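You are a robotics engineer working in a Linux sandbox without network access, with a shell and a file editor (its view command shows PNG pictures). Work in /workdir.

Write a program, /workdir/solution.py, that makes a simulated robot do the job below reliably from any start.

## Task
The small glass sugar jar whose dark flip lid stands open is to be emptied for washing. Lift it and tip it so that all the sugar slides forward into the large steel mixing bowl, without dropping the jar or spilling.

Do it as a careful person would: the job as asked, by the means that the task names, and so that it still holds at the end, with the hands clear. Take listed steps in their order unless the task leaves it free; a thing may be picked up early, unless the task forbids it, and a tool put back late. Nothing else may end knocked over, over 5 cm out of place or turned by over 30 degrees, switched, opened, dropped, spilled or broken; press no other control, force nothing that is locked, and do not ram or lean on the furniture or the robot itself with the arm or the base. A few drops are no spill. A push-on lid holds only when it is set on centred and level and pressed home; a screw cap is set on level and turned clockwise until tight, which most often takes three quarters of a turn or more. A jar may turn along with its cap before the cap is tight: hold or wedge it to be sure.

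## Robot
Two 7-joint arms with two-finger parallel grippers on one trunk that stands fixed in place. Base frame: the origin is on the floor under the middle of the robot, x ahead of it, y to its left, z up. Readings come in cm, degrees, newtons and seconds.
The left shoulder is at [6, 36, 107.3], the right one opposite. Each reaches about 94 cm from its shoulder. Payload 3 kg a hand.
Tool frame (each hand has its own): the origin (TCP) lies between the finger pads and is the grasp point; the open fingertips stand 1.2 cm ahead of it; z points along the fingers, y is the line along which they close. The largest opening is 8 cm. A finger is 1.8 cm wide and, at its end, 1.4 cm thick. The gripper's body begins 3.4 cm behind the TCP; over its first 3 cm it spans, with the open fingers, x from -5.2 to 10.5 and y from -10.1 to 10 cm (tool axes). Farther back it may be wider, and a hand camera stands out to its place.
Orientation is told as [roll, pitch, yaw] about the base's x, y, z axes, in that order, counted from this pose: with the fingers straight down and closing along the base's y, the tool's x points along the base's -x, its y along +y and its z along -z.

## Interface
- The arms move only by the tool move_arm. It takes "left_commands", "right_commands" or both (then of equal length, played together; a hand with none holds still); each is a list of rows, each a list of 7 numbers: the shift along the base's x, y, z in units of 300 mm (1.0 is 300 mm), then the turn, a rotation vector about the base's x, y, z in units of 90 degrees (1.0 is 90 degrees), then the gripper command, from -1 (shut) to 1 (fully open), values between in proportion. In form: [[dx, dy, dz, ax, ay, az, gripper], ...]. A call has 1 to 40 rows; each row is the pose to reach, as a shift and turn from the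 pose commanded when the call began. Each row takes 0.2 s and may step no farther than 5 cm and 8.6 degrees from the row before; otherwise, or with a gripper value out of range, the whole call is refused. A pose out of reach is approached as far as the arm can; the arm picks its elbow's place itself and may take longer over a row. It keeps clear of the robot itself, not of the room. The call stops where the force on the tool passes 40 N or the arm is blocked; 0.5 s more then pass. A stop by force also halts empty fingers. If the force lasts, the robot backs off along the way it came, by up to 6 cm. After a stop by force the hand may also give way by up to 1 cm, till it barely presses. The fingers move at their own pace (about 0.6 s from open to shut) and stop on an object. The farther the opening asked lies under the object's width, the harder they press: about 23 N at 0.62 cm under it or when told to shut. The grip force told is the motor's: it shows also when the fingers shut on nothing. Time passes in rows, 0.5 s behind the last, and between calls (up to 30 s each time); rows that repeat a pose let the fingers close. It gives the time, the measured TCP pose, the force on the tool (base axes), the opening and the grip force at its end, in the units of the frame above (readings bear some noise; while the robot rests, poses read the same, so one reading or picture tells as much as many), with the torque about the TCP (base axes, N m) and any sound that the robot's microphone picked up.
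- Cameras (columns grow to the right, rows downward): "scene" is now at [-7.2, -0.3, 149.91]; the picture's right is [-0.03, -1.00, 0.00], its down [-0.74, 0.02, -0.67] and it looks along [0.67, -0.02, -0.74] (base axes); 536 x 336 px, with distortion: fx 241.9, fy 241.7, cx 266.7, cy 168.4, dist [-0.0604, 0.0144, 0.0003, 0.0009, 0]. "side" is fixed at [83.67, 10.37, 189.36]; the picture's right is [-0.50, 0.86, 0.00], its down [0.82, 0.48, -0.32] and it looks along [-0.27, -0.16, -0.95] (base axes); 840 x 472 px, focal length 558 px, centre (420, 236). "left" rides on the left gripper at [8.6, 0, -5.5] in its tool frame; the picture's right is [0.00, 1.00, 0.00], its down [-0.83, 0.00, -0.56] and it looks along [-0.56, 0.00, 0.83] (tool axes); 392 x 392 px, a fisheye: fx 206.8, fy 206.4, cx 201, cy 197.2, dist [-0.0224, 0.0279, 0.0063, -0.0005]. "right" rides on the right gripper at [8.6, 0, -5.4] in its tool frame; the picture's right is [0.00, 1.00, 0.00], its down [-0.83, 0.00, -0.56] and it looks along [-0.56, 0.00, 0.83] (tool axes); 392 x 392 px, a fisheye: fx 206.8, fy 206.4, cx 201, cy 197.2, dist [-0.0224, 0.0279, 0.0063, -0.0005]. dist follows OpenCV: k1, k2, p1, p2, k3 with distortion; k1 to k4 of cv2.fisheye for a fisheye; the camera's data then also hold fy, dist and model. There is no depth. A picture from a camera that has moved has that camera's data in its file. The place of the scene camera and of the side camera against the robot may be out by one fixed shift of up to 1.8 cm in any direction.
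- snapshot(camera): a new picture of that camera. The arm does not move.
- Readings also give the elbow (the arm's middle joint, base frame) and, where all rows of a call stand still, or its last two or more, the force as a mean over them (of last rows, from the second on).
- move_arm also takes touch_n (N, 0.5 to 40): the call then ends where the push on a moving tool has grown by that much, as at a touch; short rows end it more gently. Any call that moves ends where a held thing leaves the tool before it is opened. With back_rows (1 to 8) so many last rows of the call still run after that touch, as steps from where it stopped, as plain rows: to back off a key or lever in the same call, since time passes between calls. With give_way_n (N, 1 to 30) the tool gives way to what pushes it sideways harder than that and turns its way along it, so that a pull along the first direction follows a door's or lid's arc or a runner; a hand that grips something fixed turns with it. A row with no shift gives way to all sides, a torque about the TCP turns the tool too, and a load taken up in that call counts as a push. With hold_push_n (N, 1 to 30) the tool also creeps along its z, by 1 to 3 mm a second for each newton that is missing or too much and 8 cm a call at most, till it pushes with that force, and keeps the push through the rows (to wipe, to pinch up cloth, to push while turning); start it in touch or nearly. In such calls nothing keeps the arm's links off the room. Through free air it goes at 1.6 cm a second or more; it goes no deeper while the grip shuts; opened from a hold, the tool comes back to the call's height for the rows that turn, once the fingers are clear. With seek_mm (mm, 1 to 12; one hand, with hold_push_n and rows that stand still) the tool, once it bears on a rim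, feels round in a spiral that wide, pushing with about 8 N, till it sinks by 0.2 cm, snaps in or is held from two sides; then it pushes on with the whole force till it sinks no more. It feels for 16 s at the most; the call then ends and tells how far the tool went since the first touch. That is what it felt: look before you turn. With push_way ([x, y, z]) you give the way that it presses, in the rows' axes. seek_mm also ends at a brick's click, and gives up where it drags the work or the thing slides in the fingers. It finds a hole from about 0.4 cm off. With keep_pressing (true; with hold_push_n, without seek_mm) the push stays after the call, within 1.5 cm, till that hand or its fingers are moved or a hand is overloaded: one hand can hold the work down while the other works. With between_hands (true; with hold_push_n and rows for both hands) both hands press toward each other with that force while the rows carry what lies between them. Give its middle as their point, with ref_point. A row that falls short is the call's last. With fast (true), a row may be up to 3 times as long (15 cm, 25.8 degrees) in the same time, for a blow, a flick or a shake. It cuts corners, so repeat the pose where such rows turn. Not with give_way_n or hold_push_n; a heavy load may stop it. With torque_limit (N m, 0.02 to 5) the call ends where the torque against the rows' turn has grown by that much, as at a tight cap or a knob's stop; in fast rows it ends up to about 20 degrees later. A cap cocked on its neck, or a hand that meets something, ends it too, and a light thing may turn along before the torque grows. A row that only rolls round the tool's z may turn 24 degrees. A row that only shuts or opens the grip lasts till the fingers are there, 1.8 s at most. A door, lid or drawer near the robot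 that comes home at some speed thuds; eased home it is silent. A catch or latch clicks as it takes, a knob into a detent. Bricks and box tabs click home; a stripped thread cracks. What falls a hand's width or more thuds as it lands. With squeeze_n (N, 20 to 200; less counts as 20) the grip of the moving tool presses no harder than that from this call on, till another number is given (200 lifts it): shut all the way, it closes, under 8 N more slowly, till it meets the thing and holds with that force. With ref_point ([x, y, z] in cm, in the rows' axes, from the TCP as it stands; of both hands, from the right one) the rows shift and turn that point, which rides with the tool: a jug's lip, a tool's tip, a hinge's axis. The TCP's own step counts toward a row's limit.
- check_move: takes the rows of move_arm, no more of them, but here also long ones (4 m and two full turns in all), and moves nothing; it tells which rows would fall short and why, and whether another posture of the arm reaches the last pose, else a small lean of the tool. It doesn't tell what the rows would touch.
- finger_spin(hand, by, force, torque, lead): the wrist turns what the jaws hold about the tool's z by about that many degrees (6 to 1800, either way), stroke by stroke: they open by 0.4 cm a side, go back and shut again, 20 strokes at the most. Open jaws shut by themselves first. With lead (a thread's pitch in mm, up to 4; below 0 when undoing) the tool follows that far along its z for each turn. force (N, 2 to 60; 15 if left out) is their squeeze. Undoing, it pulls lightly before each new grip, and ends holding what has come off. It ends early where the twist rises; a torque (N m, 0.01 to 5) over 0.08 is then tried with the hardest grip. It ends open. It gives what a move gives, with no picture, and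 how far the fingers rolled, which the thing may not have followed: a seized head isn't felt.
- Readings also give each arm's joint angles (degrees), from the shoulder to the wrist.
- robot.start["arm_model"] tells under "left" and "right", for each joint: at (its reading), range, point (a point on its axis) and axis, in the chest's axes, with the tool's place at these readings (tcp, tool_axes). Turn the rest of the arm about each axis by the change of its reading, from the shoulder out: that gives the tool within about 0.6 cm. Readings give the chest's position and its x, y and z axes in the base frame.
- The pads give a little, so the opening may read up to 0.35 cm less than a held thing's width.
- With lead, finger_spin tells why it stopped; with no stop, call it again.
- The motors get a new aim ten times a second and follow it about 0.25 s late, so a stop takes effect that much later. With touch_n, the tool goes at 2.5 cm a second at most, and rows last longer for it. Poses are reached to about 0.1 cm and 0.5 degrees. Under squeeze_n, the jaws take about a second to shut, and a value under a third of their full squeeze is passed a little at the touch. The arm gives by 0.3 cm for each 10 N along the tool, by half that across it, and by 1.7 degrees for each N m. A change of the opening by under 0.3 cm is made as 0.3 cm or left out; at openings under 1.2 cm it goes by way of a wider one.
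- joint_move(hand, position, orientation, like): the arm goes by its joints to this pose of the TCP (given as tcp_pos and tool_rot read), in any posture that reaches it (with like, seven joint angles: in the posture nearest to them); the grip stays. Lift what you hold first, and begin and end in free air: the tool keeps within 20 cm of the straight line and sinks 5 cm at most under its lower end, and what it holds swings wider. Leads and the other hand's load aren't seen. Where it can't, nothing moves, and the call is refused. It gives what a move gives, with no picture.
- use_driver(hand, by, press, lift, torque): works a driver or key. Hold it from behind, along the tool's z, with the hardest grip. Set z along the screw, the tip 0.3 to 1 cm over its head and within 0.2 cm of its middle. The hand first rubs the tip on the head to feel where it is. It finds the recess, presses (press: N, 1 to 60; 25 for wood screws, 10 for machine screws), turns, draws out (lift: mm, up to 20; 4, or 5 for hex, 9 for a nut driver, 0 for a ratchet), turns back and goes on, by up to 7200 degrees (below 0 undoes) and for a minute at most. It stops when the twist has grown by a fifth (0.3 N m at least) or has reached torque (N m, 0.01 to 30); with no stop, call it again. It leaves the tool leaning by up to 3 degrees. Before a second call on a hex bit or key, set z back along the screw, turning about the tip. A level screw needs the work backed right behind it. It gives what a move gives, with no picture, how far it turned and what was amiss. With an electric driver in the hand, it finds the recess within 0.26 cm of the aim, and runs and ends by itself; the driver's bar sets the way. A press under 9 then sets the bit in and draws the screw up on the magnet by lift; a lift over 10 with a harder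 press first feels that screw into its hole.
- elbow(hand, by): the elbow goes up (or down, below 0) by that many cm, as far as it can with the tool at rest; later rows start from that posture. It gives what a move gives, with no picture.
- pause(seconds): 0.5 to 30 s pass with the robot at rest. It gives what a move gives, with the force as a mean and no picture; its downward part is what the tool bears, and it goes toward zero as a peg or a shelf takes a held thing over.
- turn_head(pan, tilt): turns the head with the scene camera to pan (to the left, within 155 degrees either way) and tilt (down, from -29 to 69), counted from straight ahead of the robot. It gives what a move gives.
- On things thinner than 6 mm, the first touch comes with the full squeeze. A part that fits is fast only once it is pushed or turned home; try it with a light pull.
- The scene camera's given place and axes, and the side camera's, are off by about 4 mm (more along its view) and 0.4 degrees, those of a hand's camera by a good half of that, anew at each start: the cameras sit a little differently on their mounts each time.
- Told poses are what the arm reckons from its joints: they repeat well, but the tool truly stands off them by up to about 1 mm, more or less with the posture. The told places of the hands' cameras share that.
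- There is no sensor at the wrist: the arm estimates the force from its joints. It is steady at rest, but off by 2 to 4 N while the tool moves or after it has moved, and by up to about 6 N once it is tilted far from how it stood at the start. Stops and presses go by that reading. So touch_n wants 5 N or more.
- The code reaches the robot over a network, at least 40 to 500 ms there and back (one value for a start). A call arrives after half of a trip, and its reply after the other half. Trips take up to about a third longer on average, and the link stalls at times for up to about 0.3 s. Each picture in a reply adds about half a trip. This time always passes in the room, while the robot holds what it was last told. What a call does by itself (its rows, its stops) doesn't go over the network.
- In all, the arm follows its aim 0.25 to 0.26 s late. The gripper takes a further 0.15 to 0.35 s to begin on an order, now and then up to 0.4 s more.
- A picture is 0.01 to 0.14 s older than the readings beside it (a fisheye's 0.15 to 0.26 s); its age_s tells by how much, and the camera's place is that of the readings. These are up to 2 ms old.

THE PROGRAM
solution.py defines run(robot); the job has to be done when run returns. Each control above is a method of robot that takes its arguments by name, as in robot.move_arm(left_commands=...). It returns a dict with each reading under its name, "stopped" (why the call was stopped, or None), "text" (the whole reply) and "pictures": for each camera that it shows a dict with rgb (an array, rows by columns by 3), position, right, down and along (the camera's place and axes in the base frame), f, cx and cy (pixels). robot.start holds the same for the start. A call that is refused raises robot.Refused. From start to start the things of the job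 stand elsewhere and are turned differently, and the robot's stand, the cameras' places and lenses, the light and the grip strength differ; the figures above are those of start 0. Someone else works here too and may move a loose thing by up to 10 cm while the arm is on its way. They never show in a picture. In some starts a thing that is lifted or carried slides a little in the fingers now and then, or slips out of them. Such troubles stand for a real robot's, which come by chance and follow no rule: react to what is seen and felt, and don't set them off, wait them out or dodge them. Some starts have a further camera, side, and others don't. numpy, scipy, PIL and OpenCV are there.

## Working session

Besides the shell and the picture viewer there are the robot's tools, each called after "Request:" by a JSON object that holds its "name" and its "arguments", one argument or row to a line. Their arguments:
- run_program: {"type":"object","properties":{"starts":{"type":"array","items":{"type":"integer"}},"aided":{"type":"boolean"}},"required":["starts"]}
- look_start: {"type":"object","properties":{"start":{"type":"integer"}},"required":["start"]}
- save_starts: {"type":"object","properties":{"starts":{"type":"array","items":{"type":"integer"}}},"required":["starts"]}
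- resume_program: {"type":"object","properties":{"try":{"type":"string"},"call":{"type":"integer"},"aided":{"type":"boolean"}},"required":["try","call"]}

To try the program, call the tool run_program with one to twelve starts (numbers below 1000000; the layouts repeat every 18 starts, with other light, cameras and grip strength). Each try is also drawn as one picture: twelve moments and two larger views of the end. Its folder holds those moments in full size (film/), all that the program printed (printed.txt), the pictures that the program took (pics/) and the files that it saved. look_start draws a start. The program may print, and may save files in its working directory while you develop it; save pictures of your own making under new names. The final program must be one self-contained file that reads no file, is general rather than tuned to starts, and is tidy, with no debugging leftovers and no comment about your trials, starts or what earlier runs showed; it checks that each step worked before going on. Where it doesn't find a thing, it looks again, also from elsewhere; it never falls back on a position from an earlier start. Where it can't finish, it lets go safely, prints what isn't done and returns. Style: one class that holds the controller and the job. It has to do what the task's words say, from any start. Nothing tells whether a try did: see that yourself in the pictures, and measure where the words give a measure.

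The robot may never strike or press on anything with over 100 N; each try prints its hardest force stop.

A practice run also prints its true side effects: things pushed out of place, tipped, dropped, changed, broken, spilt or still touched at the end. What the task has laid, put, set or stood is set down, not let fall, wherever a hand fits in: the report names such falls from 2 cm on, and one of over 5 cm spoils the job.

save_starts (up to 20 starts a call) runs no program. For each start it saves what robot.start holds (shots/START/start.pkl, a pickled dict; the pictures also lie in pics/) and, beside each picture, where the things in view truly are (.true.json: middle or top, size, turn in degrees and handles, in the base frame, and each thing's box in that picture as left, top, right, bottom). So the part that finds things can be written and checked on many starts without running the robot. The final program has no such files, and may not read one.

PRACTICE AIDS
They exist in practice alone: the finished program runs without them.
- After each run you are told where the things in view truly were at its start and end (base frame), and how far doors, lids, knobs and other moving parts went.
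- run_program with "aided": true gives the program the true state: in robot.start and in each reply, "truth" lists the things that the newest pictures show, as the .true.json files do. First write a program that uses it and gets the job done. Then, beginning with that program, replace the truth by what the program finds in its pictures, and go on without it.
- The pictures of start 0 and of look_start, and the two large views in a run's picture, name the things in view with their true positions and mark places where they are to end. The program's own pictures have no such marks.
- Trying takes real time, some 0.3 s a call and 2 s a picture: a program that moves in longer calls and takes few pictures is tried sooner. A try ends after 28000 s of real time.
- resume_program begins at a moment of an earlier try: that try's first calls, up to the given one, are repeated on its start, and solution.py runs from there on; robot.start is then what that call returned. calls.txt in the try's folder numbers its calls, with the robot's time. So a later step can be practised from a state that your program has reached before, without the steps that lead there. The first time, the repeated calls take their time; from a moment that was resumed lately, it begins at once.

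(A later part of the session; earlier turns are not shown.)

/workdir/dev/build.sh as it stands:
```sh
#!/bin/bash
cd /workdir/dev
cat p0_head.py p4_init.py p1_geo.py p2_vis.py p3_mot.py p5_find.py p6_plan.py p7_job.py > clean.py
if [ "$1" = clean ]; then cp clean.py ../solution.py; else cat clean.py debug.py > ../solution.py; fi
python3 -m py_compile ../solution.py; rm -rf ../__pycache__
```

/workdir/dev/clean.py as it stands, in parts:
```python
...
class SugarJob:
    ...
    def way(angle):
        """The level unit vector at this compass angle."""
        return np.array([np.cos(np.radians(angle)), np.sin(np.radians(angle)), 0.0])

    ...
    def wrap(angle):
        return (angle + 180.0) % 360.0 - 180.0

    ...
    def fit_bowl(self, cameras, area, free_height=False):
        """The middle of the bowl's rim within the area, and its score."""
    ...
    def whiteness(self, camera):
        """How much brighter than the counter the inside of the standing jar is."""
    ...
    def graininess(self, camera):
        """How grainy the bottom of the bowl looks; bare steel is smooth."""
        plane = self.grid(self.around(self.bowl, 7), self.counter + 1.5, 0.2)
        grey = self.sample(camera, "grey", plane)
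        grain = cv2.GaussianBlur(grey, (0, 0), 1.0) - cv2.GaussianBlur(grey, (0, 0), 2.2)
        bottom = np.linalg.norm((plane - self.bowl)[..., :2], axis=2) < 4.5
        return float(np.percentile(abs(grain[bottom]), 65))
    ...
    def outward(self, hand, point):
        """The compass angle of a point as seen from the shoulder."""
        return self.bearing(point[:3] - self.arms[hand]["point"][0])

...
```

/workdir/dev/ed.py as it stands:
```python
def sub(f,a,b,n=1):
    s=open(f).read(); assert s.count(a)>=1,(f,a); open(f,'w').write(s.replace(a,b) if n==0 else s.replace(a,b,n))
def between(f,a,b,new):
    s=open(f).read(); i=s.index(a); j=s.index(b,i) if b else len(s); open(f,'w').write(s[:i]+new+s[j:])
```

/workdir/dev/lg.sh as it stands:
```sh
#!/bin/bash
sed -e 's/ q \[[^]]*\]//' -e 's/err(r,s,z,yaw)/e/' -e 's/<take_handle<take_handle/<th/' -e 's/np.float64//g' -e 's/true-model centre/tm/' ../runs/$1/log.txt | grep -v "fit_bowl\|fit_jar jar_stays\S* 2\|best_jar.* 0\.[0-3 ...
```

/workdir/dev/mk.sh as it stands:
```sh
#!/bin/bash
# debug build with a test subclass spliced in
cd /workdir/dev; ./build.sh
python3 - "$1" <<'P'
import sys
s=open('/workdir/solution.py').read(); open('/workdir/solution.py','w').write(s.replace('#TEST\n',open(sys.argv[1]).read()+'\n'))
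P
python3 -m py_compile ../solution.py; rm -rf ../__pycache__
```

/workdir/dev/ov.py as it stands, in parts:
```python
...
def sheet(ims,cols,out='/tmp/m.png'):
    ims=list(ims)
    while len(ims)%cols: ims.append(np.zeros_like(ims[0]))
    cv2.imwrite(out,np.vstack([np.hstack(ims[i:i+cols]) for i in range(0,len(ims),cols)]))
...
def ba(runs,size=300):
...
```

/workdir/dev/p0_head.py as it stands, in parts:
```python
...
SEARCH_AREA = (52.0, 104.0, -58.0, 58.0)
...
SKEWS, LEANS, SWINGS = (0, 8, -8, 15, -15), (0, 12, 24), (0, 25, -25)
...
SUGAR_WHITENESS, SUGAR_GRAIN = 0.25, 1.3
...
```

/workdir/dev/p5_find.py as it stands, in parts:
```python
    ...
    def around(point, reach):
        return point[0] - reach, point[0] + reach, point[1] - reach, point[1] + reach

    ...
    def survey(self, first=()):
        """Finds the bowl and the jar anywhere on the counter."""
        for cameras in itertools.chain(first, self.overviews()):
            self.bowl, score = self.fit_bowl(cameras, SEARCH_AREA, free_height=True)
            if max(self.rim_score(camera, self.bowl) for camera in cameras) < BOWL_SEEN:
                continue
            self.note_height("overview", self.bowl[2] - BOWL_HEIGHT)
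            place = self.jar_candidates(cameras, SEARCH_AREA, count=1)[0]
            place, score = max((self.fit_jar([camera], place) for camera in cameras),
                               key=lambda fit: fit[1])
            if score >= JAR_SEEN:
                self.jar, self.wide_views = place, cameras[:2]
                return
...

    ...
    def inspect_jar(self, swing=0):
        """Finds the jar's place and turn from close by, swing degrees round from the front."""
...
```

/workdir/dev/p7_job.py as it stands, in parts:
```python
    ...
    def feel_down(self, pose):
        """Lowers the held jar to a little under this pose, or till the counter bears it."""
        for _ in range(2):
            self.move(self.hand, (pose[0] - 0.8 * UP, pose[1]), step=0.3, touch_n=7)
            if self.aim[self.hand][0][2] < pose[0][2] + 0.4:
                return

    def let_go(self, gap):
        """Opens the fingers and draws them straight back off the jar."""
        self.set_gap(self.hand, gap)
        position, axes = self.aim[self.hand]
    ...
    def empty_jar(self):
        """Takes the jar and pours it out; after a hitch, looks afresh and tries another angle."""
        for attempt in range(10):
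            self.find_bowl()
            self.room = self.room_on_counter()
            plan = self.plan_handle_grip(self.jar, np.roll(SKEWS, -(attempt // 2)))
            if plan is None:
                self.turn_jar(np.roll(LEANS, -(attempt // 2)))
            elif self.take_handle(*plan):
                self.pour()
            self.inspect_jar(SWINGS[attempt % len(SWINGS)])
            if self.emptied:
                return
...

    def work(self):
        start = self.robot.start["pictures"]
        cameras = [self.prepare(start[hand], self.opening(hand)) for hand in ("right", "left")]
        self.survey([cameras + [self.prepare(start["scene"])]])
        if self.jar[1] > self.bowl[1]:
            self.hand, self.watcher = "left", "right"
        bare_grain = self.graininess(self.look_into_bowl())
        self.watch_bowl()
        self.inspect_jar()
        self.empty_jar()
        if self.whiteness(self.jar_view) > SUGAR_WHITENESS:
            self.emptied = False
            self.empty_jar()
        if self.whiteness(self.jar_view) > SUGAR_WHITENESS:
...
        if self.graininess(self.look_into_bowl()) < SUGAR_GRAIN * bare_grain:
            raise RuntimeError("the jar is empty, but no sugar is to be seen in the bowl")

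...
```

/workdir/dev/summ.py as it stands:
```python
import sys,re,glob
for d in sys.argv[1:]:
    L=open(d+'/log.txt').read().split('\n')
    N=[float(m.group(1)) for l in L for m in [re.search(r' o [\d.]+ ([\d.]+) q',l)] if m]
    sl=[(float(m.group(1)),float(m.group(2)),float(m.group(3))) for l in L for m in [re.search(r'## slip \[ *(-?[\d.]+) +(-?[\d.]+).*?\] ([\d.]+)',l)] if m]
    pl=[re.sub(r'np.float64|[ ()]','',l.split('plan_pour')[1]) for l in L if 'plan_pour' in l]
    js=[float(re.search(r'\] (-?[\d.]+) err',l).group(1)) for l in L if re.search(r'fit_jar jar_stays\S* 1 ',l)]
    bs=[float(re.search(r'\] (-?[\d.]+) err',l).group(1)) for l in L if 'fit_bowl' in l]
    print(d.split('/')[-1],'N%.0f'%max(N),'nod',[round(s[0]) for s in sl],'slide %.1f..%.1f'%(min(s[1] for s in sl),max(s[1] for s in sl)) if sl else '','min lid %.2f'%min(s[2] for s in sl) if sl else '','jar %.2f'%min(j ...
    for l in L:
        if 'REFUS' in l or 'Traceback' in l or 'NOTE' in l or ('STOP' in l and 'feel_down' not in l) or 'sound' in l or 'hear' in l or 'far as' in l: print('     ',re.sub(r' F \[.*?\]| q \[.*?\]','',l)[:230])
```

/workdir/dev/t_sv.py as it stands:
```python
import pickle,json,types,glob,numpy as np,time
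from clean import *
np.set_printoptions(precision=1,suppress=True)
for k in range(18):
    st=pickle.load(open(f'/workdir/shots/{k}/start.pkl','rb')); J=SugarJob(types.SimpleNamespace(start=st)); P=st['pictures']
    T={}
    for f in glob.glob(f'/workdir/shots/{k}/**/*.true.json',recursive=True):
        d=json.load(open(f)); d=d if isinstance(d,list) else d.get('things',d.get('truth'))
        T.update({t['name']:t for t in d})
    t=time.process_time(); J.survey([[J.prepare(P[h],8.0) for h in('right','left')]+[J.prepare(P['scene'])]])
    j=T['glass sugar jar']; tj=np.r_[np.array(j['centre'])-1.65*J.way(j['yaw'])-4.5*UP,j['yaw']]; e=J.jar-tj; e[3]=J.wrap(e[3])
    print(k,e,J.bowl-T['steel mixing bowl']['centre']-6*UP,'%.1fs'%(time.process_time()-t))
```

```bash
cd /workdir/dev; python3 - <<'E'
from ed import *
sub('p5_find.py','''            self.bowl, score = self.fit_bowl(cameras, SEARCH_AREA, free_height=True)
''','''            by_hands = cameras[:2]
            rough, _ = self.fit_bowl(cameras, SEARCH_AREA, free_height=True)
            self.bowl, _ = self.fit_bowl(by_hands, self.around(rough, 5), free_height=True)
''')
sub('p5_find.py','self.jar, self.wide_views = place, cameras[:2]','self.jar, self.wide_views = place, by_hands')
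E
./build.sh; python3 t_sv.py; sed -n 10,62p p5_find.py
```

```text
0 [-0.3 -0.5 -0.5 -4. ] [-0.2 -0.1 -0.8] 5.5s
1 [ 0.1 -0.3 -0.1  1. ] [ 0.1 -0.1 -0.3] 6.9s
2 [ 0.8 -0.8 -0.2  0. ] [ 0.5  0.  -0.4] 6.1s
3 [-0.2 -0.4 -0.2  1. ] [ 0.  -0.1 -0.4] 6.0s
4 [ 0.2 -1.   0.  -1. ] [ 0.1 -0.2 -0.2] 6.8s
5 [ 0.6 -1.  -0.2  1. ] [ 0.1  0.1 -0.4] 6.0s
6 [ 0.  -1.1  0.1  0. ] [-0.1 -0.1 -0.1] 5.9s
7 [ 0.9  0.3 -0.1  0. ] [ 0.4  0.2 -0.3] 5.6s
8 [ 0.4 -0.2 -0.1  0. ] [ 0.3  0.1 -0.3] 5.9s
9 [ 0.5 -1.4  0.  -1. ] [ 0.1 -0.6 -0.2] 6.0s
10 [ 0.1 -1.   0.2 -1. ] [-0.  -0.2 -0. ] 6.0s
11 [-0.  -0.6  0.  -1. ] [-0.3 -0.3 -0.2] 6.1s
12 [ 0.6 -1.  -0.4  0. ] [-0.   0.2 -0.6] 5.9s
13 [-0.  -0.5 -0.2 -1. ] [-0.3 -0.1 -0.4] 6.0s
14 [-0.   0.   0.2  1. ] [-0.1  0.1 -0. ] 6.1s
15 [ 0.4 -0.1  0.   0. ] [ 0.1  0.1 -0.2] 5.7s
16 [-0.3 -0.1  0.8 -2. ] [-0.6 -0.   0.6] 6.6s
17 [-0.4 -0.2  0.6 -2. ] [-0.4 -0.1  0.4] 5.8s
        self.counter = float(np.mean(list(self.heights.values())))

    def view_from(self, hand, target, heading, views):
        """A picture by the hand's camera, from the first of these views that the arm reaches."""
        for pitch, elevation, distance in views:
            axes = self.axes(heading, pitch)
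            eye = target - distance * self.axes(heading, elevation)[:, 2]
            pose = eye - axes @ CAMERA_IN_TOOL, axes
            if self.travel(hand, pose, self.down_posture(hand, pose)):
                break
        return self.look(hand)

    def overviews(self):
        """Fresh sets of pictures of the counter, each from other places."""
        for x, y, pan in ((72, 28, 0), (80, 50, -25), (66, 16, 25)):
            cameras = [self.view_from(hand, np.array([x, side * y, self.counter]), 0.0, WIDE_VIEWS)
                       for hand, side in (("right", -1), ("left", 1))]
            self.call("turn_head", pan=pan, tilt=42)
            yield cameras + [self.look("scene")]

    def survey(self, first=()):
        """Finds the bowl and the jar anywhere on the counter."""
        for cameras in itertools.chain(first, self.overviews()):
            by_hands = cameras[:2]
            rough, _ = self.fit_bowl(cameras, SEARCH_AREA, free_height=True)
            self.bowl, _ = self.fit_bowl(by_hands, self.around(rough, 5), free_height=True)
            if max(self.rim_score(camera, self.bowl) for camera in cameras) < BOWL_SEEN:
                continue
            self.note_height("overview", self.bowl[2] - BOWL_HEIGHT)
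            place = self.jar_candidates(cameras, SEARCH_AREA, count=1)[0]
            place, score = max((self.fit_jar([camera], place) for camera in cameras),
                               key=lambda fit: fit[1])
            if score >= JAR_SEEN:
                self.jar, self.wide_views = place, by_hands
                return
        raise RuntimeError("the jar and the bowl were not both found standing on the counter")

    def look_into_bowl(self):
        """A picture from close over the bowl, taken by the free hand."""
        heading = self.outward(self.watcher, self.bowl)
        camera = self.view_from(self.watcher, self.bowl, heading, BOWL_VIEWS)
        self.find_bowl(camera, free_height=True)
        self.note_height("bowl", self.bowl[2] - BOWL_HEIGHT)
        return camera

    def watch_bowl(self):
        """Puts the free hand's camera beside the bowl, where it can watch the pouring."""
        heading = -70 if self.watcher == "left" else 70
        self.find_bowl(self.view_from(self.watcher, self.bowl, heading, WATCH_VIEWS))

    def find_bowl(self, camera=None, free_height=False):
        """Finds the bowl again and tells how far it has moved."""
        for name in (self.watcher, "scene", self.hand):
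```

Request:
{"name": "run_program", "arguments": {
  "starts": [36,39,41,44,45,51],
  "aided": false
}}

```text
start 36: the program ran to its end; ended at 139 s after 87 calls; force stops 0; side effects: none; picture: runs/017_start36/film.png
truly, at the start (base frame, cm): glass sugar jar middle [85.9, -16.3, 84.5], turned 6.0 degrees; steel mixing bowl middle [75.0, 17.2, 86.2], turned -2.0 degrees
truly, at the end (base frame, cm): glass sugar jar middle [77.3, -21.3, 84.5], turned -116.0 degrees; steel mixing bowl middle [75.0, 17.2, 86.2], turned -2.0 degrees; sugar jar lid middle [75.8, -24.5, 92.9], turned to 84.6 degrees (shut 0.0, open 85.0); induction plate heat dial middle [96.4, -31.0, 83.7], turned to 210.0 degrees (shut 210.0, open 0.0); garlic bulb middle [93.5, -3.5, 82.6], turned -70.0 degrees; ginger root middle [93.5, -48.0, 81.1], turned -10.0 degrees; tomato middle [95.2, 3.8, 82.6]; tomato middle [95.6, 13.7, 82.6]
truly, parts that move: sugar jar lid turns from 0 (shut) to 85 (open) degrees: 85 at the start, 84.5 to 85 on the way, 84.6 at the end; induction plate heat dial turns from 210 (shut) to 0 (open) degrees: 210 at the start, 210 to 210 on the way, 210 at the end; dial turns from 0 (shut) to 355 (open) degrees: 0 at the start, 0 to 0 on the way, 0 at the end; pepper mill's head turns from 0 (shut) to 360 (open) degrees: 0 at the start, 0 to 0 on the way, 0 at the end; kitchen scale tare button slides from 0 (shut) to 2 (open) mm: -0 at the start, -0 to -0 on the way, -0 at the end; left pan cupboard door turns from 0 (shut) to 108 (open) degrees: 0 at the start, 0 to 0 on the way, 0 at the end; top drawer slides from 0 (shut) to 475 (open) mm: 0 at the start, 0 to 0 on the way, 0 at the end
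Done: the sugar is in the bowl and the empty jar stands on the counter.

start 39: the program ran to its end; ended at 133 s after 88 calls; force stops 0; side effects: none; picture: runs/017_start39/film.png
truly, at the start (base frame, cm): glass sugar jar middle [73.0, -5.6, 84.5], turned -21.0 degrees; steel mixing bowl middle [72.0, 18.0, 86.2], turned -90.0 degrees; sugar jar lid middle [76.4, -6.9, 92.9], turned to 85.0 degrees (shut 0.0, open 85.0)
truly, at the end (base frame, cm): glass sugar jar middle [71.2, -14.7, 84.5], turned -103.0 degrees; steel mixing bowl middle [72.0, 18.0, 86.2], turned -90.0 degrees; sugar jar lid middle [70.5, -18.2, 92.9], turned to 84.4 degrees (shut 0.0, open 85.0); garlic bulb middle [88.5, -3.5, 82.6], turned -70.0 degrees; induction plate heat dial middle [91.4, -31.0, 83.7], turned to 210.0 degrees (shut 210.0, open 0.0); tomato middle [90.2, 3.8, 82.6]; tomato middle [90.6, 13.7, 82.6]
truly, parts that move: sugar jar lid turns from 0 (shut) to 85 (open) degrees: 85 at the start, 84.4 to 85 on the way, 84.4 at the end; induction plate heat dial turns from 210 (shut) to 0 (open) degrees: 210 at the start, 210 to 210 on the way, 210 at the end; kitchen scale tare button slides from 0 (shut) to 2 (open) mm: -0 at the start, -0 to -0 on the way, -0 at the end; top drawer slides from 0 (shut) to 475 (open) mm: 0 at the start, 0 to 0 on the way, 0 at the end; dial turns from 0 (shut) to 355 (open) degrees: 0 at the start, 0 to 0 on the way, 0 at the end; pepper mill's head turns from 0 (shut) to 360 (open) degrees: 0 at the start, 0 to 0 on the way, 0 at the end; left pan cupboard door turns from 0 (shut) to 108 (open) degrees: 0 at the start, 0 to 0 on the way, 0 at the end
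Done: the sugar is in the bowl and the empty jar stands on the counter.

start 41: the program ran to its end; ended at 151 s after 87 calls; force stops 0; side effects: none; picture: runs/017_start41/film.png
truly, at the start (base frame, cm): glass sugar jar middle [83.3, -26.2, 84.5], turned -25.0 degrees; steel mixing bowl middle [77.0, 18.0, 86.2], turned -90.0 degrees; sugar jar lid middle [86.6, -27.7, 92.9], turned to 85.0 degrees (shut 0.0, open 85.0)
truly, at the end (base frame, cm): glass sugar jar middle [76.8, -26.9, 84.5], turned -118.0 degrees; steel mixing bowl middle [77.0, 18.0, 86.2], turned -90.0 degrees; sugar jar lid middle [75.1, -30.0, 92.9], turned to 84.5 degrees (shut 0.0, open 85.0); induction plate heat dial middle [96.4, -31.0, 83.7], turned to 210.0 degrees (shut 210.0, open 0.0); ginger root middle [93.5, -48.0, 81.1], turned -10.0 degrees; garlic bulb middle [93.5, -3.5, 82.6], turned -70.0 degrees; dial middle [95.0, -56.0, 84.8], turned to 0.0 degrees (shut 0.0, open 355.0); tomato middle [95.6, 13.7, 82.6]; kitchen timer middle [95.0, -56.0, 81.7], turned -100.0 degrees
truly, parts that move: sugar jar lid turns from 0 (shut) to 85 (open) degrees: 85 at the start, 84.4 to 85 on the way, 84.5 at the end; kitchen scale tare button slides from 0 (shut) to 2 (open) mm: -0 at the start, -0 to -0 on the way, -0 at the end; induction plate heat dial turns from 210 (shut) to 0 (open) degrees: 210 at the start, 210 to 210 on the way, 210 at the end; dial turns from 0 (shut) to 355 (open) degrees: 0 at the start, 0 to 0 on the way, 0 at the end; pepper mill's head turns from 0 (shut) to 360 (open) degrees: 0 at the start, 0 to 0 on the way, 0 at the end; left pan cupboard door turns from 0 (shut) to 108 (open) degrees: 0 at the start, 0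 to 0 on the way, 0 at the end; top drawer slides from 0 (shut) to 475 (open) mm: 0 at the start, 0 to 0 on the way, 0 at the end
Done: the sugar is in the bowl and the empty jar stands on the counter.

start 44: the program ran to its end; ended at 142 s after 87 calls; force stops 0; side effects: none; picture: runs/017_start44/film.png
truly, at the start (base frame, cm): glass sugar jar middle [69.7, -19.3, 84.5], turned -37.0 degrees; steel mixing bowl middle [72.0, 8.0, 86.2], turned -90.0 degrees; sugar jar lid middle [72.6, -21.5, 92.9], turned to 85.0 degrees (shut 0.0, open 85.0)
truly, at the end (base frame, cm): glass sugar jar middle [67.0, -20.0, 84.5], turned 139.0 degrees; steel mixing bowl middle [72.0, 8.0, 86.2], turned -90.0 degrees; sugar jar lid middle [64.3, -17.7, 92.9], turned to 84.5 degrees (shut 0.0, open 85.0); garlic bulb middle [88.5, -13.5, 82.6], turned -70.0 degrees; induction plate heat dial middle [91.3, -41.0, 83.7], turned to 210.0 degrees (shut 210.0, open 0.0); tomato middle [90.2, -6.2, 82.6]; tomato middle [90.6, 3.7, 82.6]; kitchen scale tare button middle [92.8, 11.4, 81.9], slid to -0.0 (shut 0.0, open 0.2)
truly, parts that move: sugar jar lid turns from 0 (shut) to 85 (open) degrees: 85 at the start, 84.4 to 85 on the way, 84.5 at the end; kitchen scale tare button slides from 0 (shut) to 2 (open) mm: -0 at the start, -0 to -0 on the way, -0 at the end; induction plate heat dial turns from 210 (shut) to 0 (open) degrees: 210 at the start, 210 to 210 on the way, 210 at the end; top drawer slides from 0 (shut) to 475 (open) mm: 0 at the start, 0 to 0 on the way, 0 at the end; left pan cupboard door turns from 0 (shut) to 108 (open) degrees: 0 at the start, 0 to 0 on the way, 0 at the end
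Done: the sugar is in the bowl and the empty jar stands on the counter.

start 45: the program ran to its end; ended at 110 s after 65 calls; force stops 0; side effects: none; picture: runs/017_start45/film.png
truly, at the start (base frame, cm): glass sugar jar middle [78.1, -22.5, 84.5], turned -113.0 degrees; steel mixing bowl middle [77.0, 13.0, 86.2], turned -90.0 degrees; sugar jar lid middle [76.6, -25.8, 92.9], turned to 85.0 degrees (shut 0.0, open 85.0)
truly, at the end (base frame, cm): glass sugar jar middle [78.3, -22.2, 84.5], turned -112.0 degrees; steel mixing bowl middle [77.0, 13.0, 86.2], turned -90.0 degrees; sugar jar lid middle [77.0, -25.6, 92.9], turned to 84.7 degrees (shut 0.0, open 85.0); garlic bulb middle [93.5, -8.5, 82.6], turned -70.0 degrees; induction plate heat dial middle [96.4, -36.0, 83.7], turned to 210.0 degrees (shut 210.0, open 0.0); tomato middle [95.2, -1.2, 82.6]; tomato middle [95.6, 8.7, 82.6]; kitchen scale tare button middle [97.8, 16.4, 81.9], slid to -0.0 (shut 0.0, open 0.2)
truly, parts that move: sugar jar lid turns from 0 (shut) to 85 (open) degrees: 85 at the start, 84.4 to 85 on the way, 84.7 at the end; kitchen scale tare button slides from 0 (shut) to 2 (open) mm: -0 at the start, -0 to -0 on the way, -0 at the end; induction plate heat dial turns from 210 (shut) to 0 (open) degrees: 210 at the start, 210 to 210 on the way, 210 at the end; dial turns from 0 (shut) to 355 (open) degrees: 0 at the start, 0 to 0 on the way, 0 at the end; pepper mill's head turns from 0 (shut) to 360 (open) degrees: 0 at the start, 0 to 0 on the way, 0 at the end; left pan cupboard door turns from 0 (shut) to 108 (open) degrees: 0 at the start, 0 to 0 on the way, 0 at the end; top drawer slides from 0 (shut) to 475 (open) mm: 0 at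 the start, 0 to 0 on the way, 0 at the end
Done: the sugar is in the bowl and the empty jar stands on the counter.

start 51: the program ran to its end; ended at 111 s after 67 calls; force stops 0; side effects: none; picture: runs/017_start51/film.png
truly, at the start (base frame, cm): glass sugar jar middle [88.0, -30.6, 84.5], turned 158.0 degrees; steel mixing bowl middle [77.0, 18.0, 86.2], turned -90.0 degrees; sugar jar lid middle [84.6, -29.3, 92.9], turned to 85.0 degrees (shut 0.0, open 85.0)
truly, at the end (base frame, cm): glass sugar jar middle [87.6, -30.5, 84.5], turned 158.0 degrees; steel mixing bowl middle [77.0, 18.0, 86.2], turned -90.0 degrees; sugar jar lid middle [84.3, -29.2, 92.9], turned to 84.5 degrees (shut 0.0, open 85.0); induction plate heat dial middle [96.4, -31.0, 83.7], turned to 210.0 degrees (shut 210.0, open 0.0); ginger root middle [93.5, -48.0, 81.1], turned -10.0 degrees; dial middle [95.0, -56.0, 84.8], turned to 0.0 degrees (shut 0.0, open 355.0); wok middle [116.7, -27.8, 93.1], turned -82.0 degrees; kitchen timer middle [95.0, -56.0, 81.7], turned -100.0 degrees; pepper mill's head middle [105.0, -60.0, 94.7], turned to 0.0 degrees (shut 0.0, open 360.0); induction plate middle [114.0, -23.0, 83.2], turned -90.0 degrees; garlic bulb middle [93.5, -3.5, 82.6], turned -70.0 degrees; pepper mill middle [105.0, -60.0, 86.1], turned -90.0 degrees; tomato middle [95.6, 13.7, 82.6]; small sauce bowl middle [94.5, -67.0, 82.5], turned -120.0 degrees; tomato middle [95.2, 3.8, 82.6]
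truly, parts that move: sugar jar lid turns from 0 (shut) to 85 (open) degrees: 85 at the start, 84.5 to 85 on the way, 84.5 at the end; induction plate heat dial turns from 210 (shut) to 0 (open) degrees: 210 at the start, 210 to 210 on the way, 210 at the end; dial turns from 0 (shut) to 355 (open) degrees: 0 at the start, 0 to 0 on the way, 0 at the end; pepper mill's head turns from 0 (shut) to 360 (open) degrees: 0 at the start, 0 to 0 on the way, 0 at the end; kitchen scale tare button slides from 0 (shut) to 2 (open) mm: -0 at the start, -0 to -0 on the way, -0 at the end; top drawer slides from 0 (shut) to 475 (open) mm: 0 at the start, 0 to 0 on the way, 0 at the end
Done: the sugar is in the bowl and the empty jar stands on the counter.
```

```bash
cd /workdir/dev; python3 summ.py ../runs/017_* | cut -c1-170; grep -h "take_handle skew\|whiteness\|grain" ../runs/017_*/log.txt | sed 's/np.float64//g' | uniq | tr '\n' ' ' | cut -c1-1500; python3 -c "
from ov import *
sheet(ba(['017_start%d'%k for k in (36,39,41,44,45,51)],200),8)"; grep -n "enter_handle" ../runs/017_start45/log.txt | cut -c1-140
```

```text
017_start36 N32 nod [3, 3, 2, 4, 4, 5, 4, 4, 4] slide -0.5..-0.3 min lid 0.72 jar 0.57 bowl 0.46 pour ['25.0,3'] turns 1
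017_start39 N27 nod [-2, 6, 6, 7, 8, 8, 8, 9, 9] slide 0.2..0.4 min lid 0.88 jar 0.61 bowl 0.52 pour ['25.0,3'] turns 1
      50 68.4 move_ r enter_handle<take_handle<take_handle<empty_j [ 70.7 -17.2  85.4] o 2.35 0.0 STOP stopped in row 7 (right hand): the force on the tool changed by as 
017_start41 N28 nod [-3, -3, -1, 5, 6, 6, 5, 6, 5] slide -0.1..0.0 min lid 0.75 jar 0.54 bowl 0.62 pour ['25.0,3'] turns 1
017_start44 N36 nod [2, 2, 2, 3, 3, 3, 2, 3, 3] slide -0.5..-0.4 min lid 0.75 jar 0.64 bowl 0.53 pour ['-15.0,3'] turns 1
      50 75.3 move_ r enter_handle<take_handle<take_handle<empty_j [ 64.6 -17.9  84.5] o 2.26 0.1 STOP stopped in row 7 (right hand): the force on the tool changed by as 
017_start45 N44 nod [1, 1, 1, 1, 2, 2, 1, 1, 1] slide -0.7..-0.5 min lid 0.69 jar 0.67 bowl 0.49 pour ['25.0,3'] turns 0
017_start51 N29 nod [-4, -3, 0, 4, 6, 5, 5, 5, 4] slide -0.0..0.3 min lid 0.87 jar 0.56 bowl 0.56 pour ['-35.0,3'] turns 0
      28 38.7 move_ r enter_handle<take_handle<take_handle<empty_j [ 85.  -29.5  85.1] o 2.3 0.1 STOP stopped in row 7 (right hand): the force on the tool changed by as m
   grain 0.0070 counter 79.55    take_handle skew 0 {'overview': (79.35), 'bowl': (79.75), 'jar': (79.96)}    whiteness -0.05    grain 0.0269 counter 79.75    grain 0.0084 counter 80.85    take_handle skew 0 {'overview': (80.7), 'bowl': (81.0), 'jar': (80.26)}    whiteness -0.04    grain 0.0266 counter 80.61    grain 0.0070 counter 80.08    take_handle skew 0 {'overview': (80.0), 'bowl': (80.15), 'jar': (80.23)}    whiteness -0.02    grain 0.0336 counter 80.07    grain 0.0056 counter 79.57    take_handle skew 8 {'overview': (79.85), 'bowl': (79.3), 'jar': (80.14)}    whiteness 0.03    grain 0.0212 counter 79.73    grain 0.0078 counter 79.68    take_handle skew 0 {'overview':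 (80.1), 'bowl': (79.25)}    whiteness 0.03    grain 0.0316 counter 79.81    grain 0.0104 counter 80.70    take_handle skew 0 {'overview': (80.7), 'bowl': (80.7)}    whiteness 0.10    grain 0.0198 counter 80.06 
44:26 36.6 move_ r enter_handle<take_handle<take_handle<empty_j [ 76.3 -26.9  84.4] F [-2.8, -0.7, -0.6] o 4.5 0.0 q [  5  49 -14  95 101  7
45:27 38.5 move_ r set_gap<enter_handle<take_handle<take_handle [ 76.3 -26.9  84.4] F [-2.9, -0.6, -0.6] o 2.3 0.0 q [  5  49 -14  95 101  7
46:28 40.6 move_ r enter_handle<take_handle<take_handle<empty_j [ 77.1 -25.1  84.3] F [-2.6, -3.1, 1.0] o 2.3 0.2 q [  6  50 -13  93 102  74
```

View /tmp/m.png

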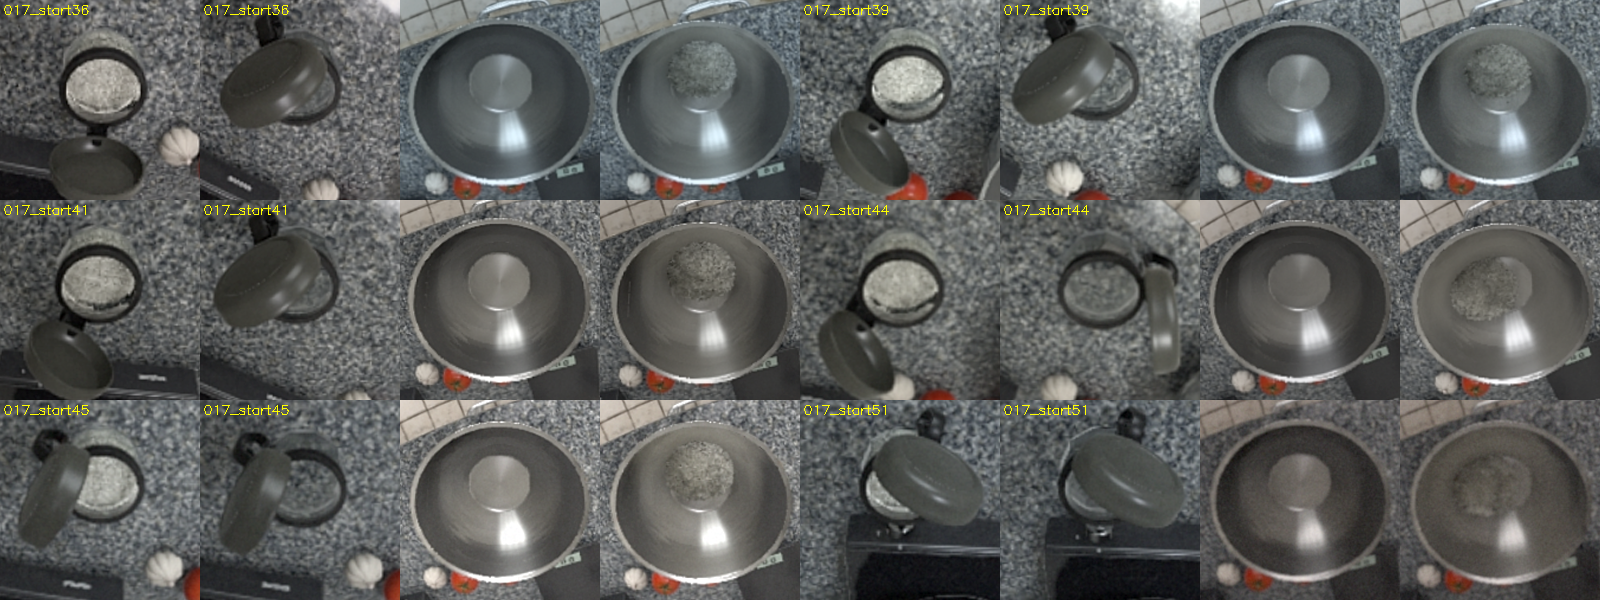

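```bash
cd /workdir/dev; python3 - <<'E'
from ed import *
K='p7_job.py'
sub(K,'''            self.inspect_jar(SWINGS[attempt % len(SWINGS)])
            if self.emptied:
                return
        raise RuntimeError("the jar could not be taken and emptied")
''','''            if self.emptied:
                return
            self.inspect_jar(SWINGS[attempt % len(SWINGS)])
        raise RuntimeError("the jar could not be taken and emptied")

    def looks_empty(self):
        """Looks past the lid into the jar, which has to stand on the counter again."""
        lid_side = np.sign(self.wrap(self.jar[3] - self.outward(self.hand, self.jar) - 180))
        self.inspect_jar(-lid_side * max(SWINGS))
        return self.whiteness(self.jar_view) < SUGAR_WHITENESS
''')
between(K,'''        self.empty_jar()
        if self.whiteness''','        if self.graininess(self.look_into','''        for _ in range(2):
            self.empty_jar()
            if self.looks_empty():
                break
            self.emptied = False
        else:
            raise RuntimeError("some sugar is still to be seen in the jar")
''')
E
cat > x_blind.py <<'E'
class Dbg(Dbg):
    done=set(); looks=0
    def once(self,k):
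        if k in self.done: return False
        self.done.add(k); self.log('NOTE inject',k); return True
    def enter_handle(self,skew):
        for k,(a,d) in enumerate(((90,4.0),(180,4.0),(-90,2.0))):
            if self.once('blind handle %d'%k):
                self.jar=self.jar+np.r_[d*self.way(self.jar[3]+a),0]; break
        return super().enter_handle(skew)
    def all_stays(self):
        r=super().all_stays()
        if inspect.stack(0)[1].function=='turn_jar':
            self.looks+=1
            if self.looks==2 and self.once('blind pinch'): self.jar=self.jar+np.r_[3*self.way(self.jar[3]+60),0]
        return r
E
./mk.sh x_blind.py
```

```text
(no output)
```

Request:
{"name": "run_program", "arguments": {
  "starts": [49,50],
  "aided": true
}}

```text
start 49: the program ran to its end; ended at 142 s after 91 calls; force stops 0; side effects: none; picture: runs/018_start49/film.png
truly, at the start (base frame, cm): glass sugar jar middle [65.9, -22.5, 84.5], turned 146.0 degrees; steel mixing bowl middle [68.2, 16.0, 86.2], turned -3.0 degrees; sugar jar lid middle [63.0, -20.4, 92.9], turned to 85.0 degrees (shut 0.0, open 85.0)
truly, at the end (base frame, cm): glass sugar jar middle [70.9, -25.8, 84.5], turned 142.0 degrees; steel mixing bowl middle [68.2, 16.0, 86.2], turned -3.0 degrees; sugar jar lid middle [68.1, -23.6, 92.9], turned to 84.5 degrees (shut 0.0, open 85.0); induction plate heat dial middle [91.4, -31.0, 83.7], turned to 210.0 degrees (shut 210.0, open 0.0); ginger root middle [88.5, -48.0, 81.1], turned -10.0 degrees; dial middle [90.0, -56.0, 84.8], turned to 0.0 degrees (shut 0.0, open 355.0); garlic bulb middle [88.5, -3.5, 82.6], turned -70.0 degrees; kitchen timer middle [90.0, -56.0, 81.7], turned -100.0 degrees
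truly, parts that move: sugar jar lid turns from 0 (shut) to 85 (open) degrees: 85 at the start, 84.4 to 85 on the way, 84.5 at the end; induction plate heat dial turns from 210 (shut) to 0 (open) degrees: 210 at the start, 210 to 210 on the way, 210 at the end; left pan cupboard door turns from 0 (shut) to 108 (open) degrees: 0 at the start, 0 to 0 on the way, 0 at the end; dial turns from 0 (shut) to 355 (open) degrees: 0 at the start, 0 to 0 on the way, 0 at the end; kitchen scale tare button slides from 0 (shut) to 2 (open) mm: -0 at the start, -0 to -0 on the way, -0 at the end; top drawer slides from 0 (shut) to 475 (open) mm: 0 at the start, 0 to 0 on the way, 0 at the end
Done: the sugar is in the bowl and the empty jar stands on the counter.

start 50: the program ran to its end; ended at 220 s after 136 calls; force stops 0; side effects: none; picture: runs/018_start50/film.png
truly, at the start (base frame, cm): glass sugar jar middle [75.7, -8.8, 84.5], turned 12.0 degrees; steel mixing bowl middle [77.0, 18.0, 86.2], turned -90.0 degrees; sugar jar lid middle [79.2, -8.0, 92.9], turned to 85.0 degrees (shut 0.0, open 85.0)
truly, at the end (base frame, cm): glass sugar jar middle [74.3, -8.4, 84.5], turned -109.0 degrees; steel mixing bowl middle [77.0, 18.0, 86.2], turned -90.0 degrees; sugar jar lid middle [73.2, -11.8, 92.9], turned to 84.5 degrees (shut 0.0, open 85.0); garlic bulb middle [93.5, -3.5, 82.6], turned -70.0 degrees; tomato middle [95.2, 3.8, 82.6]; tomato middle [95.6, 13.7, 82.6]; induction plate heat dial middle [96.4, -31.0, 83.7], turned to 210.0 degrees (shut 210.0, open 0.0)
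truly, parts that move: sugar jar lid turns from 0 (shut) to 85 (open) degrees: 85 at the start, 84.5 to 85 on the way, 84.5 at the end; induction plate heat dial turns from 210 (shut) to 0 (open) degrees: 210 at the start, 210 to 210 on the way, 210 at the end; kitchen scale tare button slides from 0 (shut) to 2 (open) mm: -0 at the start, -0 to -0 on the way, -0 at the end; top drawer slides from 0 (shut) to 475 (open) mm: 0 at the start, 0 to 0 on the way, 0 at the end; dial turns from 0 (shut) to 355 (open) degrees: 0 at the start, 0 to 0 on the way, 0 at the end; left pan cupboard door turns from 0 (shut) to 108 (open) degrees: 0 at the start, 0 to 0 on the way, 0 at the end
Done: the sugar is in the bowl and the empty jar stands on the counter.
```

```bash
cd /workdir/dev; python3 summ.py ../runs/018_* | cut -c1-170;  ./lg.sh 018_start50 | grep -v "fit_jar\|take_handle<take" | sed -n '/blind pinch/,/plan_pour/p' | cut -c1-130
```

```text
018_start49 N41 nod [-1, -1, -2, -1, -1, -1, -1, -1, -1] slide -0.7..-0.5 min lid 0.77 jar 0.61 bowl 0.50 pour ['-15.0,3'] turns 0
      NOTE inject blind handle 0
      NOTE inject blind handle 1
      54 72.2 move_ r enter_handle<enter_handle<take_handle<take_h [ 68.7 -24.   84.7] o 2.3 0.1 STOP stopped in row 7 (right hand): the force on the tool changed by as m
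018_start50 N28 nod [0, 7, 15, 15, 15, 16, 15, 16, 15] slide -0.5..-0.1 min lid 0.92 jar 0.61 bowl 0.57 pour ['35.0,3'] turns 2
      NOTE inject blind pinch
      20 30.2 move_ r turn_jar<empty_jar [ 74.8 -10.3  89.7] o 2.99 0.1 STOP stopped in row 6 (right hand): the force on the tool changed by as much as was asked; the com
      NOTE inject blind handle 0
      NOTE inject blind handle 1
      97 148.1 move_ r enter_handle<enter_handle<take_handle<take_h [ 73.5 -11.1  85.1] o 2.29 0.2 STOP stopped in row 7 (right hand): the force on the tool changed by as
NOTE inject blind pinch
19 28.2 move_ r turn_jar<empty_jar [ 73.9 -10.4  91.6] F [1.3, -1.1, 1.0] o 3.0 0.0 
20 30.2 move_ r turn_jar<empty_jar [ 74.8 -10.3  89.7] F [0.2, 0.1, 2.4] o 2.99 0.1 STOP stopped in row 6 (right hand): the force 
21 31.8 move_ r set_gap<let_go<turn_jar<empty_jar [ 74.8 -10.3  89.7] F [0.0, 0.3, 2.2] o 2.98 0.1 
22 33.8 move_ r let_go<turn_jar<empty_jar [ 71.5 -10.9  96.9] F [1.1, -0.5, 1.6] o 3.0 0.1 
   plan_turn (-1, np.int64(0), array([ 74. , -12.4,  80.3]), (-113.82535413800923), array([ 20.6,  15.6,  -1.7, 114.6,  -4.9,  25.
33 48.0 move_ r turn_jar<empty_jar [ 73.  -13.3  91.6] F [0.5, -1.7, 0.4] o 3.0 0.1 
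36 50.0 move_ r turn_jar<empty_jar [ 73.2 -13.4  91.5] F [-0.3, 1.1, 0.2] o 3.0 0.1 
37 52.4 move_ r turn_jar<empty_jar [ 74.9 -13.   88. ] F [1.7, 0.1, 0.7] o 3.0 0.0 
38 54.4 move_ r set_gap<turn_jar<empty_jar [ 74.9 -13.   87.9] F [-0.3, 0.4, 0.5] o 0.96 27.1 
39 55.9 move_ r turn_jar<empty_jar [ 74.8 -13.1  88.7] F [0.9, -0.8, -3.6] o 0.96 26.9 
40 57.3 move_ r turn_jar<empty_jar [ 74.9 -16.   88.7] F [0.6, 1.2, -2.0] o 0.96 27.0 
41 63.0 move_ r turn_jar<empty_jar [ 70.3 -11.7  88.7] F [0.3, -0.3, -2.7] o 0.96 26.8 
42 64.8 move_ r feel_down<turn_jar<empty_jar [ 70.2 -11.7  88. ] F [-0.6, -1.5, -0.8] o 0.96 27.2 STOP stopped in row 6 (right han
43 66.8 move_ r set_gap<let_go<turn_jar<empty_jar [ 70.2 -11.7  87.9] F [0.3, -1.2, 1.3] o 2.96 0.0 
44 68.8 move_ r let_go<turn_jar<empty_jar [70.8 -8.4 95.1] F [1.0, -2.4, -0.1] o 2.96 0.1 
   take_handle skew -8 {'overview': (80.45), 'bowl': (80.15), 'jar': (80.31)}
NOTE inject blind handle 0
66 101.3 move_ r set_gap<enter_handle<enter_handle<take_handl [ 76.3 -19.9  85.2] F [1.0, 3.1, 0.9] o 2.25 0.1 
68 105.4 move_ r set_gap<th<empty_jar [ 77.  -18.   85.1] F [1.5, 2.9, 1.3] o 0.0 20.7 
69 107.4 move_ r set_gap<let_go<th [ 77.  -18.   85.1] F [1.5, 3.3, 1.4] o 4.49 0.0 
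70 109.5 move_ r let_go<th<empty_jar [ 74.8 -25.4  87.2] F [2.5, 3.6, 2.1] o 4.49 0.1 
   take_handle skew -8 {'overview': (80.45), 'bowl': (80.15), 'jar': (80.62)}
NOTE inject blind handle 1
96 145.8 move_ r set_gap<enter_handle<enter_handle<take_handl [ 73.  -12.5  85.1] F [2.1, 4.5, 2.8] o 2.29 0.0 
99 151.1 move_ r set_gap<th<empty_jar [ 73.4 -11.2  85.1] F [1.7, 3.3, 0.7] o 1.34 27.7 
   ## slip [ 0.3 -0.1 -2. ] 0.96 open 1.34 tm [-0.1  0.  -0.5] tilt true 0 model 0 lid 85.0 
101 153.9 move_ r carry<pour<empty_jar [ 73.1 -12.   87. ] F [1.9, 3.8, -4.0] o 1.35 27.1 
   ## slip [ 6.9 -0.2 -1.2] 1.01 open 1.35 tm [ 0.1  0.  -0.7] tilt true 9 model 7 lid 85.0 
104 158.2 move_ r carry<pour<empty_jar [ 73.1 -12.  101. ] F [1.9, 3.4, -2.0] o 1.34 26.3 
   ## slip [15.  -0.4  0. ] 1.05 open 1.34 tm [ 0.1  0.2 -0.6] tilt true 16 model 15 lid 85.0 
107 check right hand would fall short: row 1, 2, 3, 4, 5, 6, 7, 8, 9, 10, 11, 12, 13, 14, 15, 16 (row 1: the arm is stretched; sho
108 check right hand would fall short: row 1, 2 (row 1: the arm is stretched; short by 0.6 cm and 1.0 degrees; another posture of 
109 check every row is in reach
   plan_pour ((35.0), 3)
```

```bash
cd /workdir/dev; ./build.sh clean; cmp clean.py ../solution.py; awk 'length>100' ../solution.py; grep -n "open(\|pickle\|truth\|print(" ../solution.py; md5sum ../solution.py; python3 -c "
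import random; random.seed(5); L=list(range(18)); random.shuffle(L); print([18*random.randrange(10,55000)+k for k in L], L)"; ls ../runs/017_start45/pics | head -40
```

```text
1079:            print("Done: the sugar is in the bowl and the empty jar stands on the counter.")
1081:            print("Not done:", reason)
90519e96aec3f92a4eab7f872f1bebb9  ../solution.py
[677218, 294309, 15648, 862709, 255848, 481660, 329885, 214957, 903458, 459591, 188452, 898977, 940530, 85039, 163885, 729108, 728561, 524924] [4, 9, 6, 5, 14, 16, 17, 1, 2, 15, 10, 3, 12, 7, 13, 0, 11, 8]
000_left.json
000_left.png
000_right.json
000_right.png
000_scene.json
000_scene.png
000_side.json
000_side.png
004_left.json
004_left.png
008_left.json
008_left.png
011_right.json
011_right.png
012_left.json
012_left.png
018_left.json
018_left.png
019_right.json
019_right.png
022_left.json
022_left.png
023_right.json
023_right.png
026_left.json
026_left.png
027_right.json
027_right.png
029_left.json
029_left.png
030_right.json
030_right.png
037_right.json
037_right.png
039_right.json
039_right.png
040_left.json
040_left.png
043_right.json
043_right.png
```

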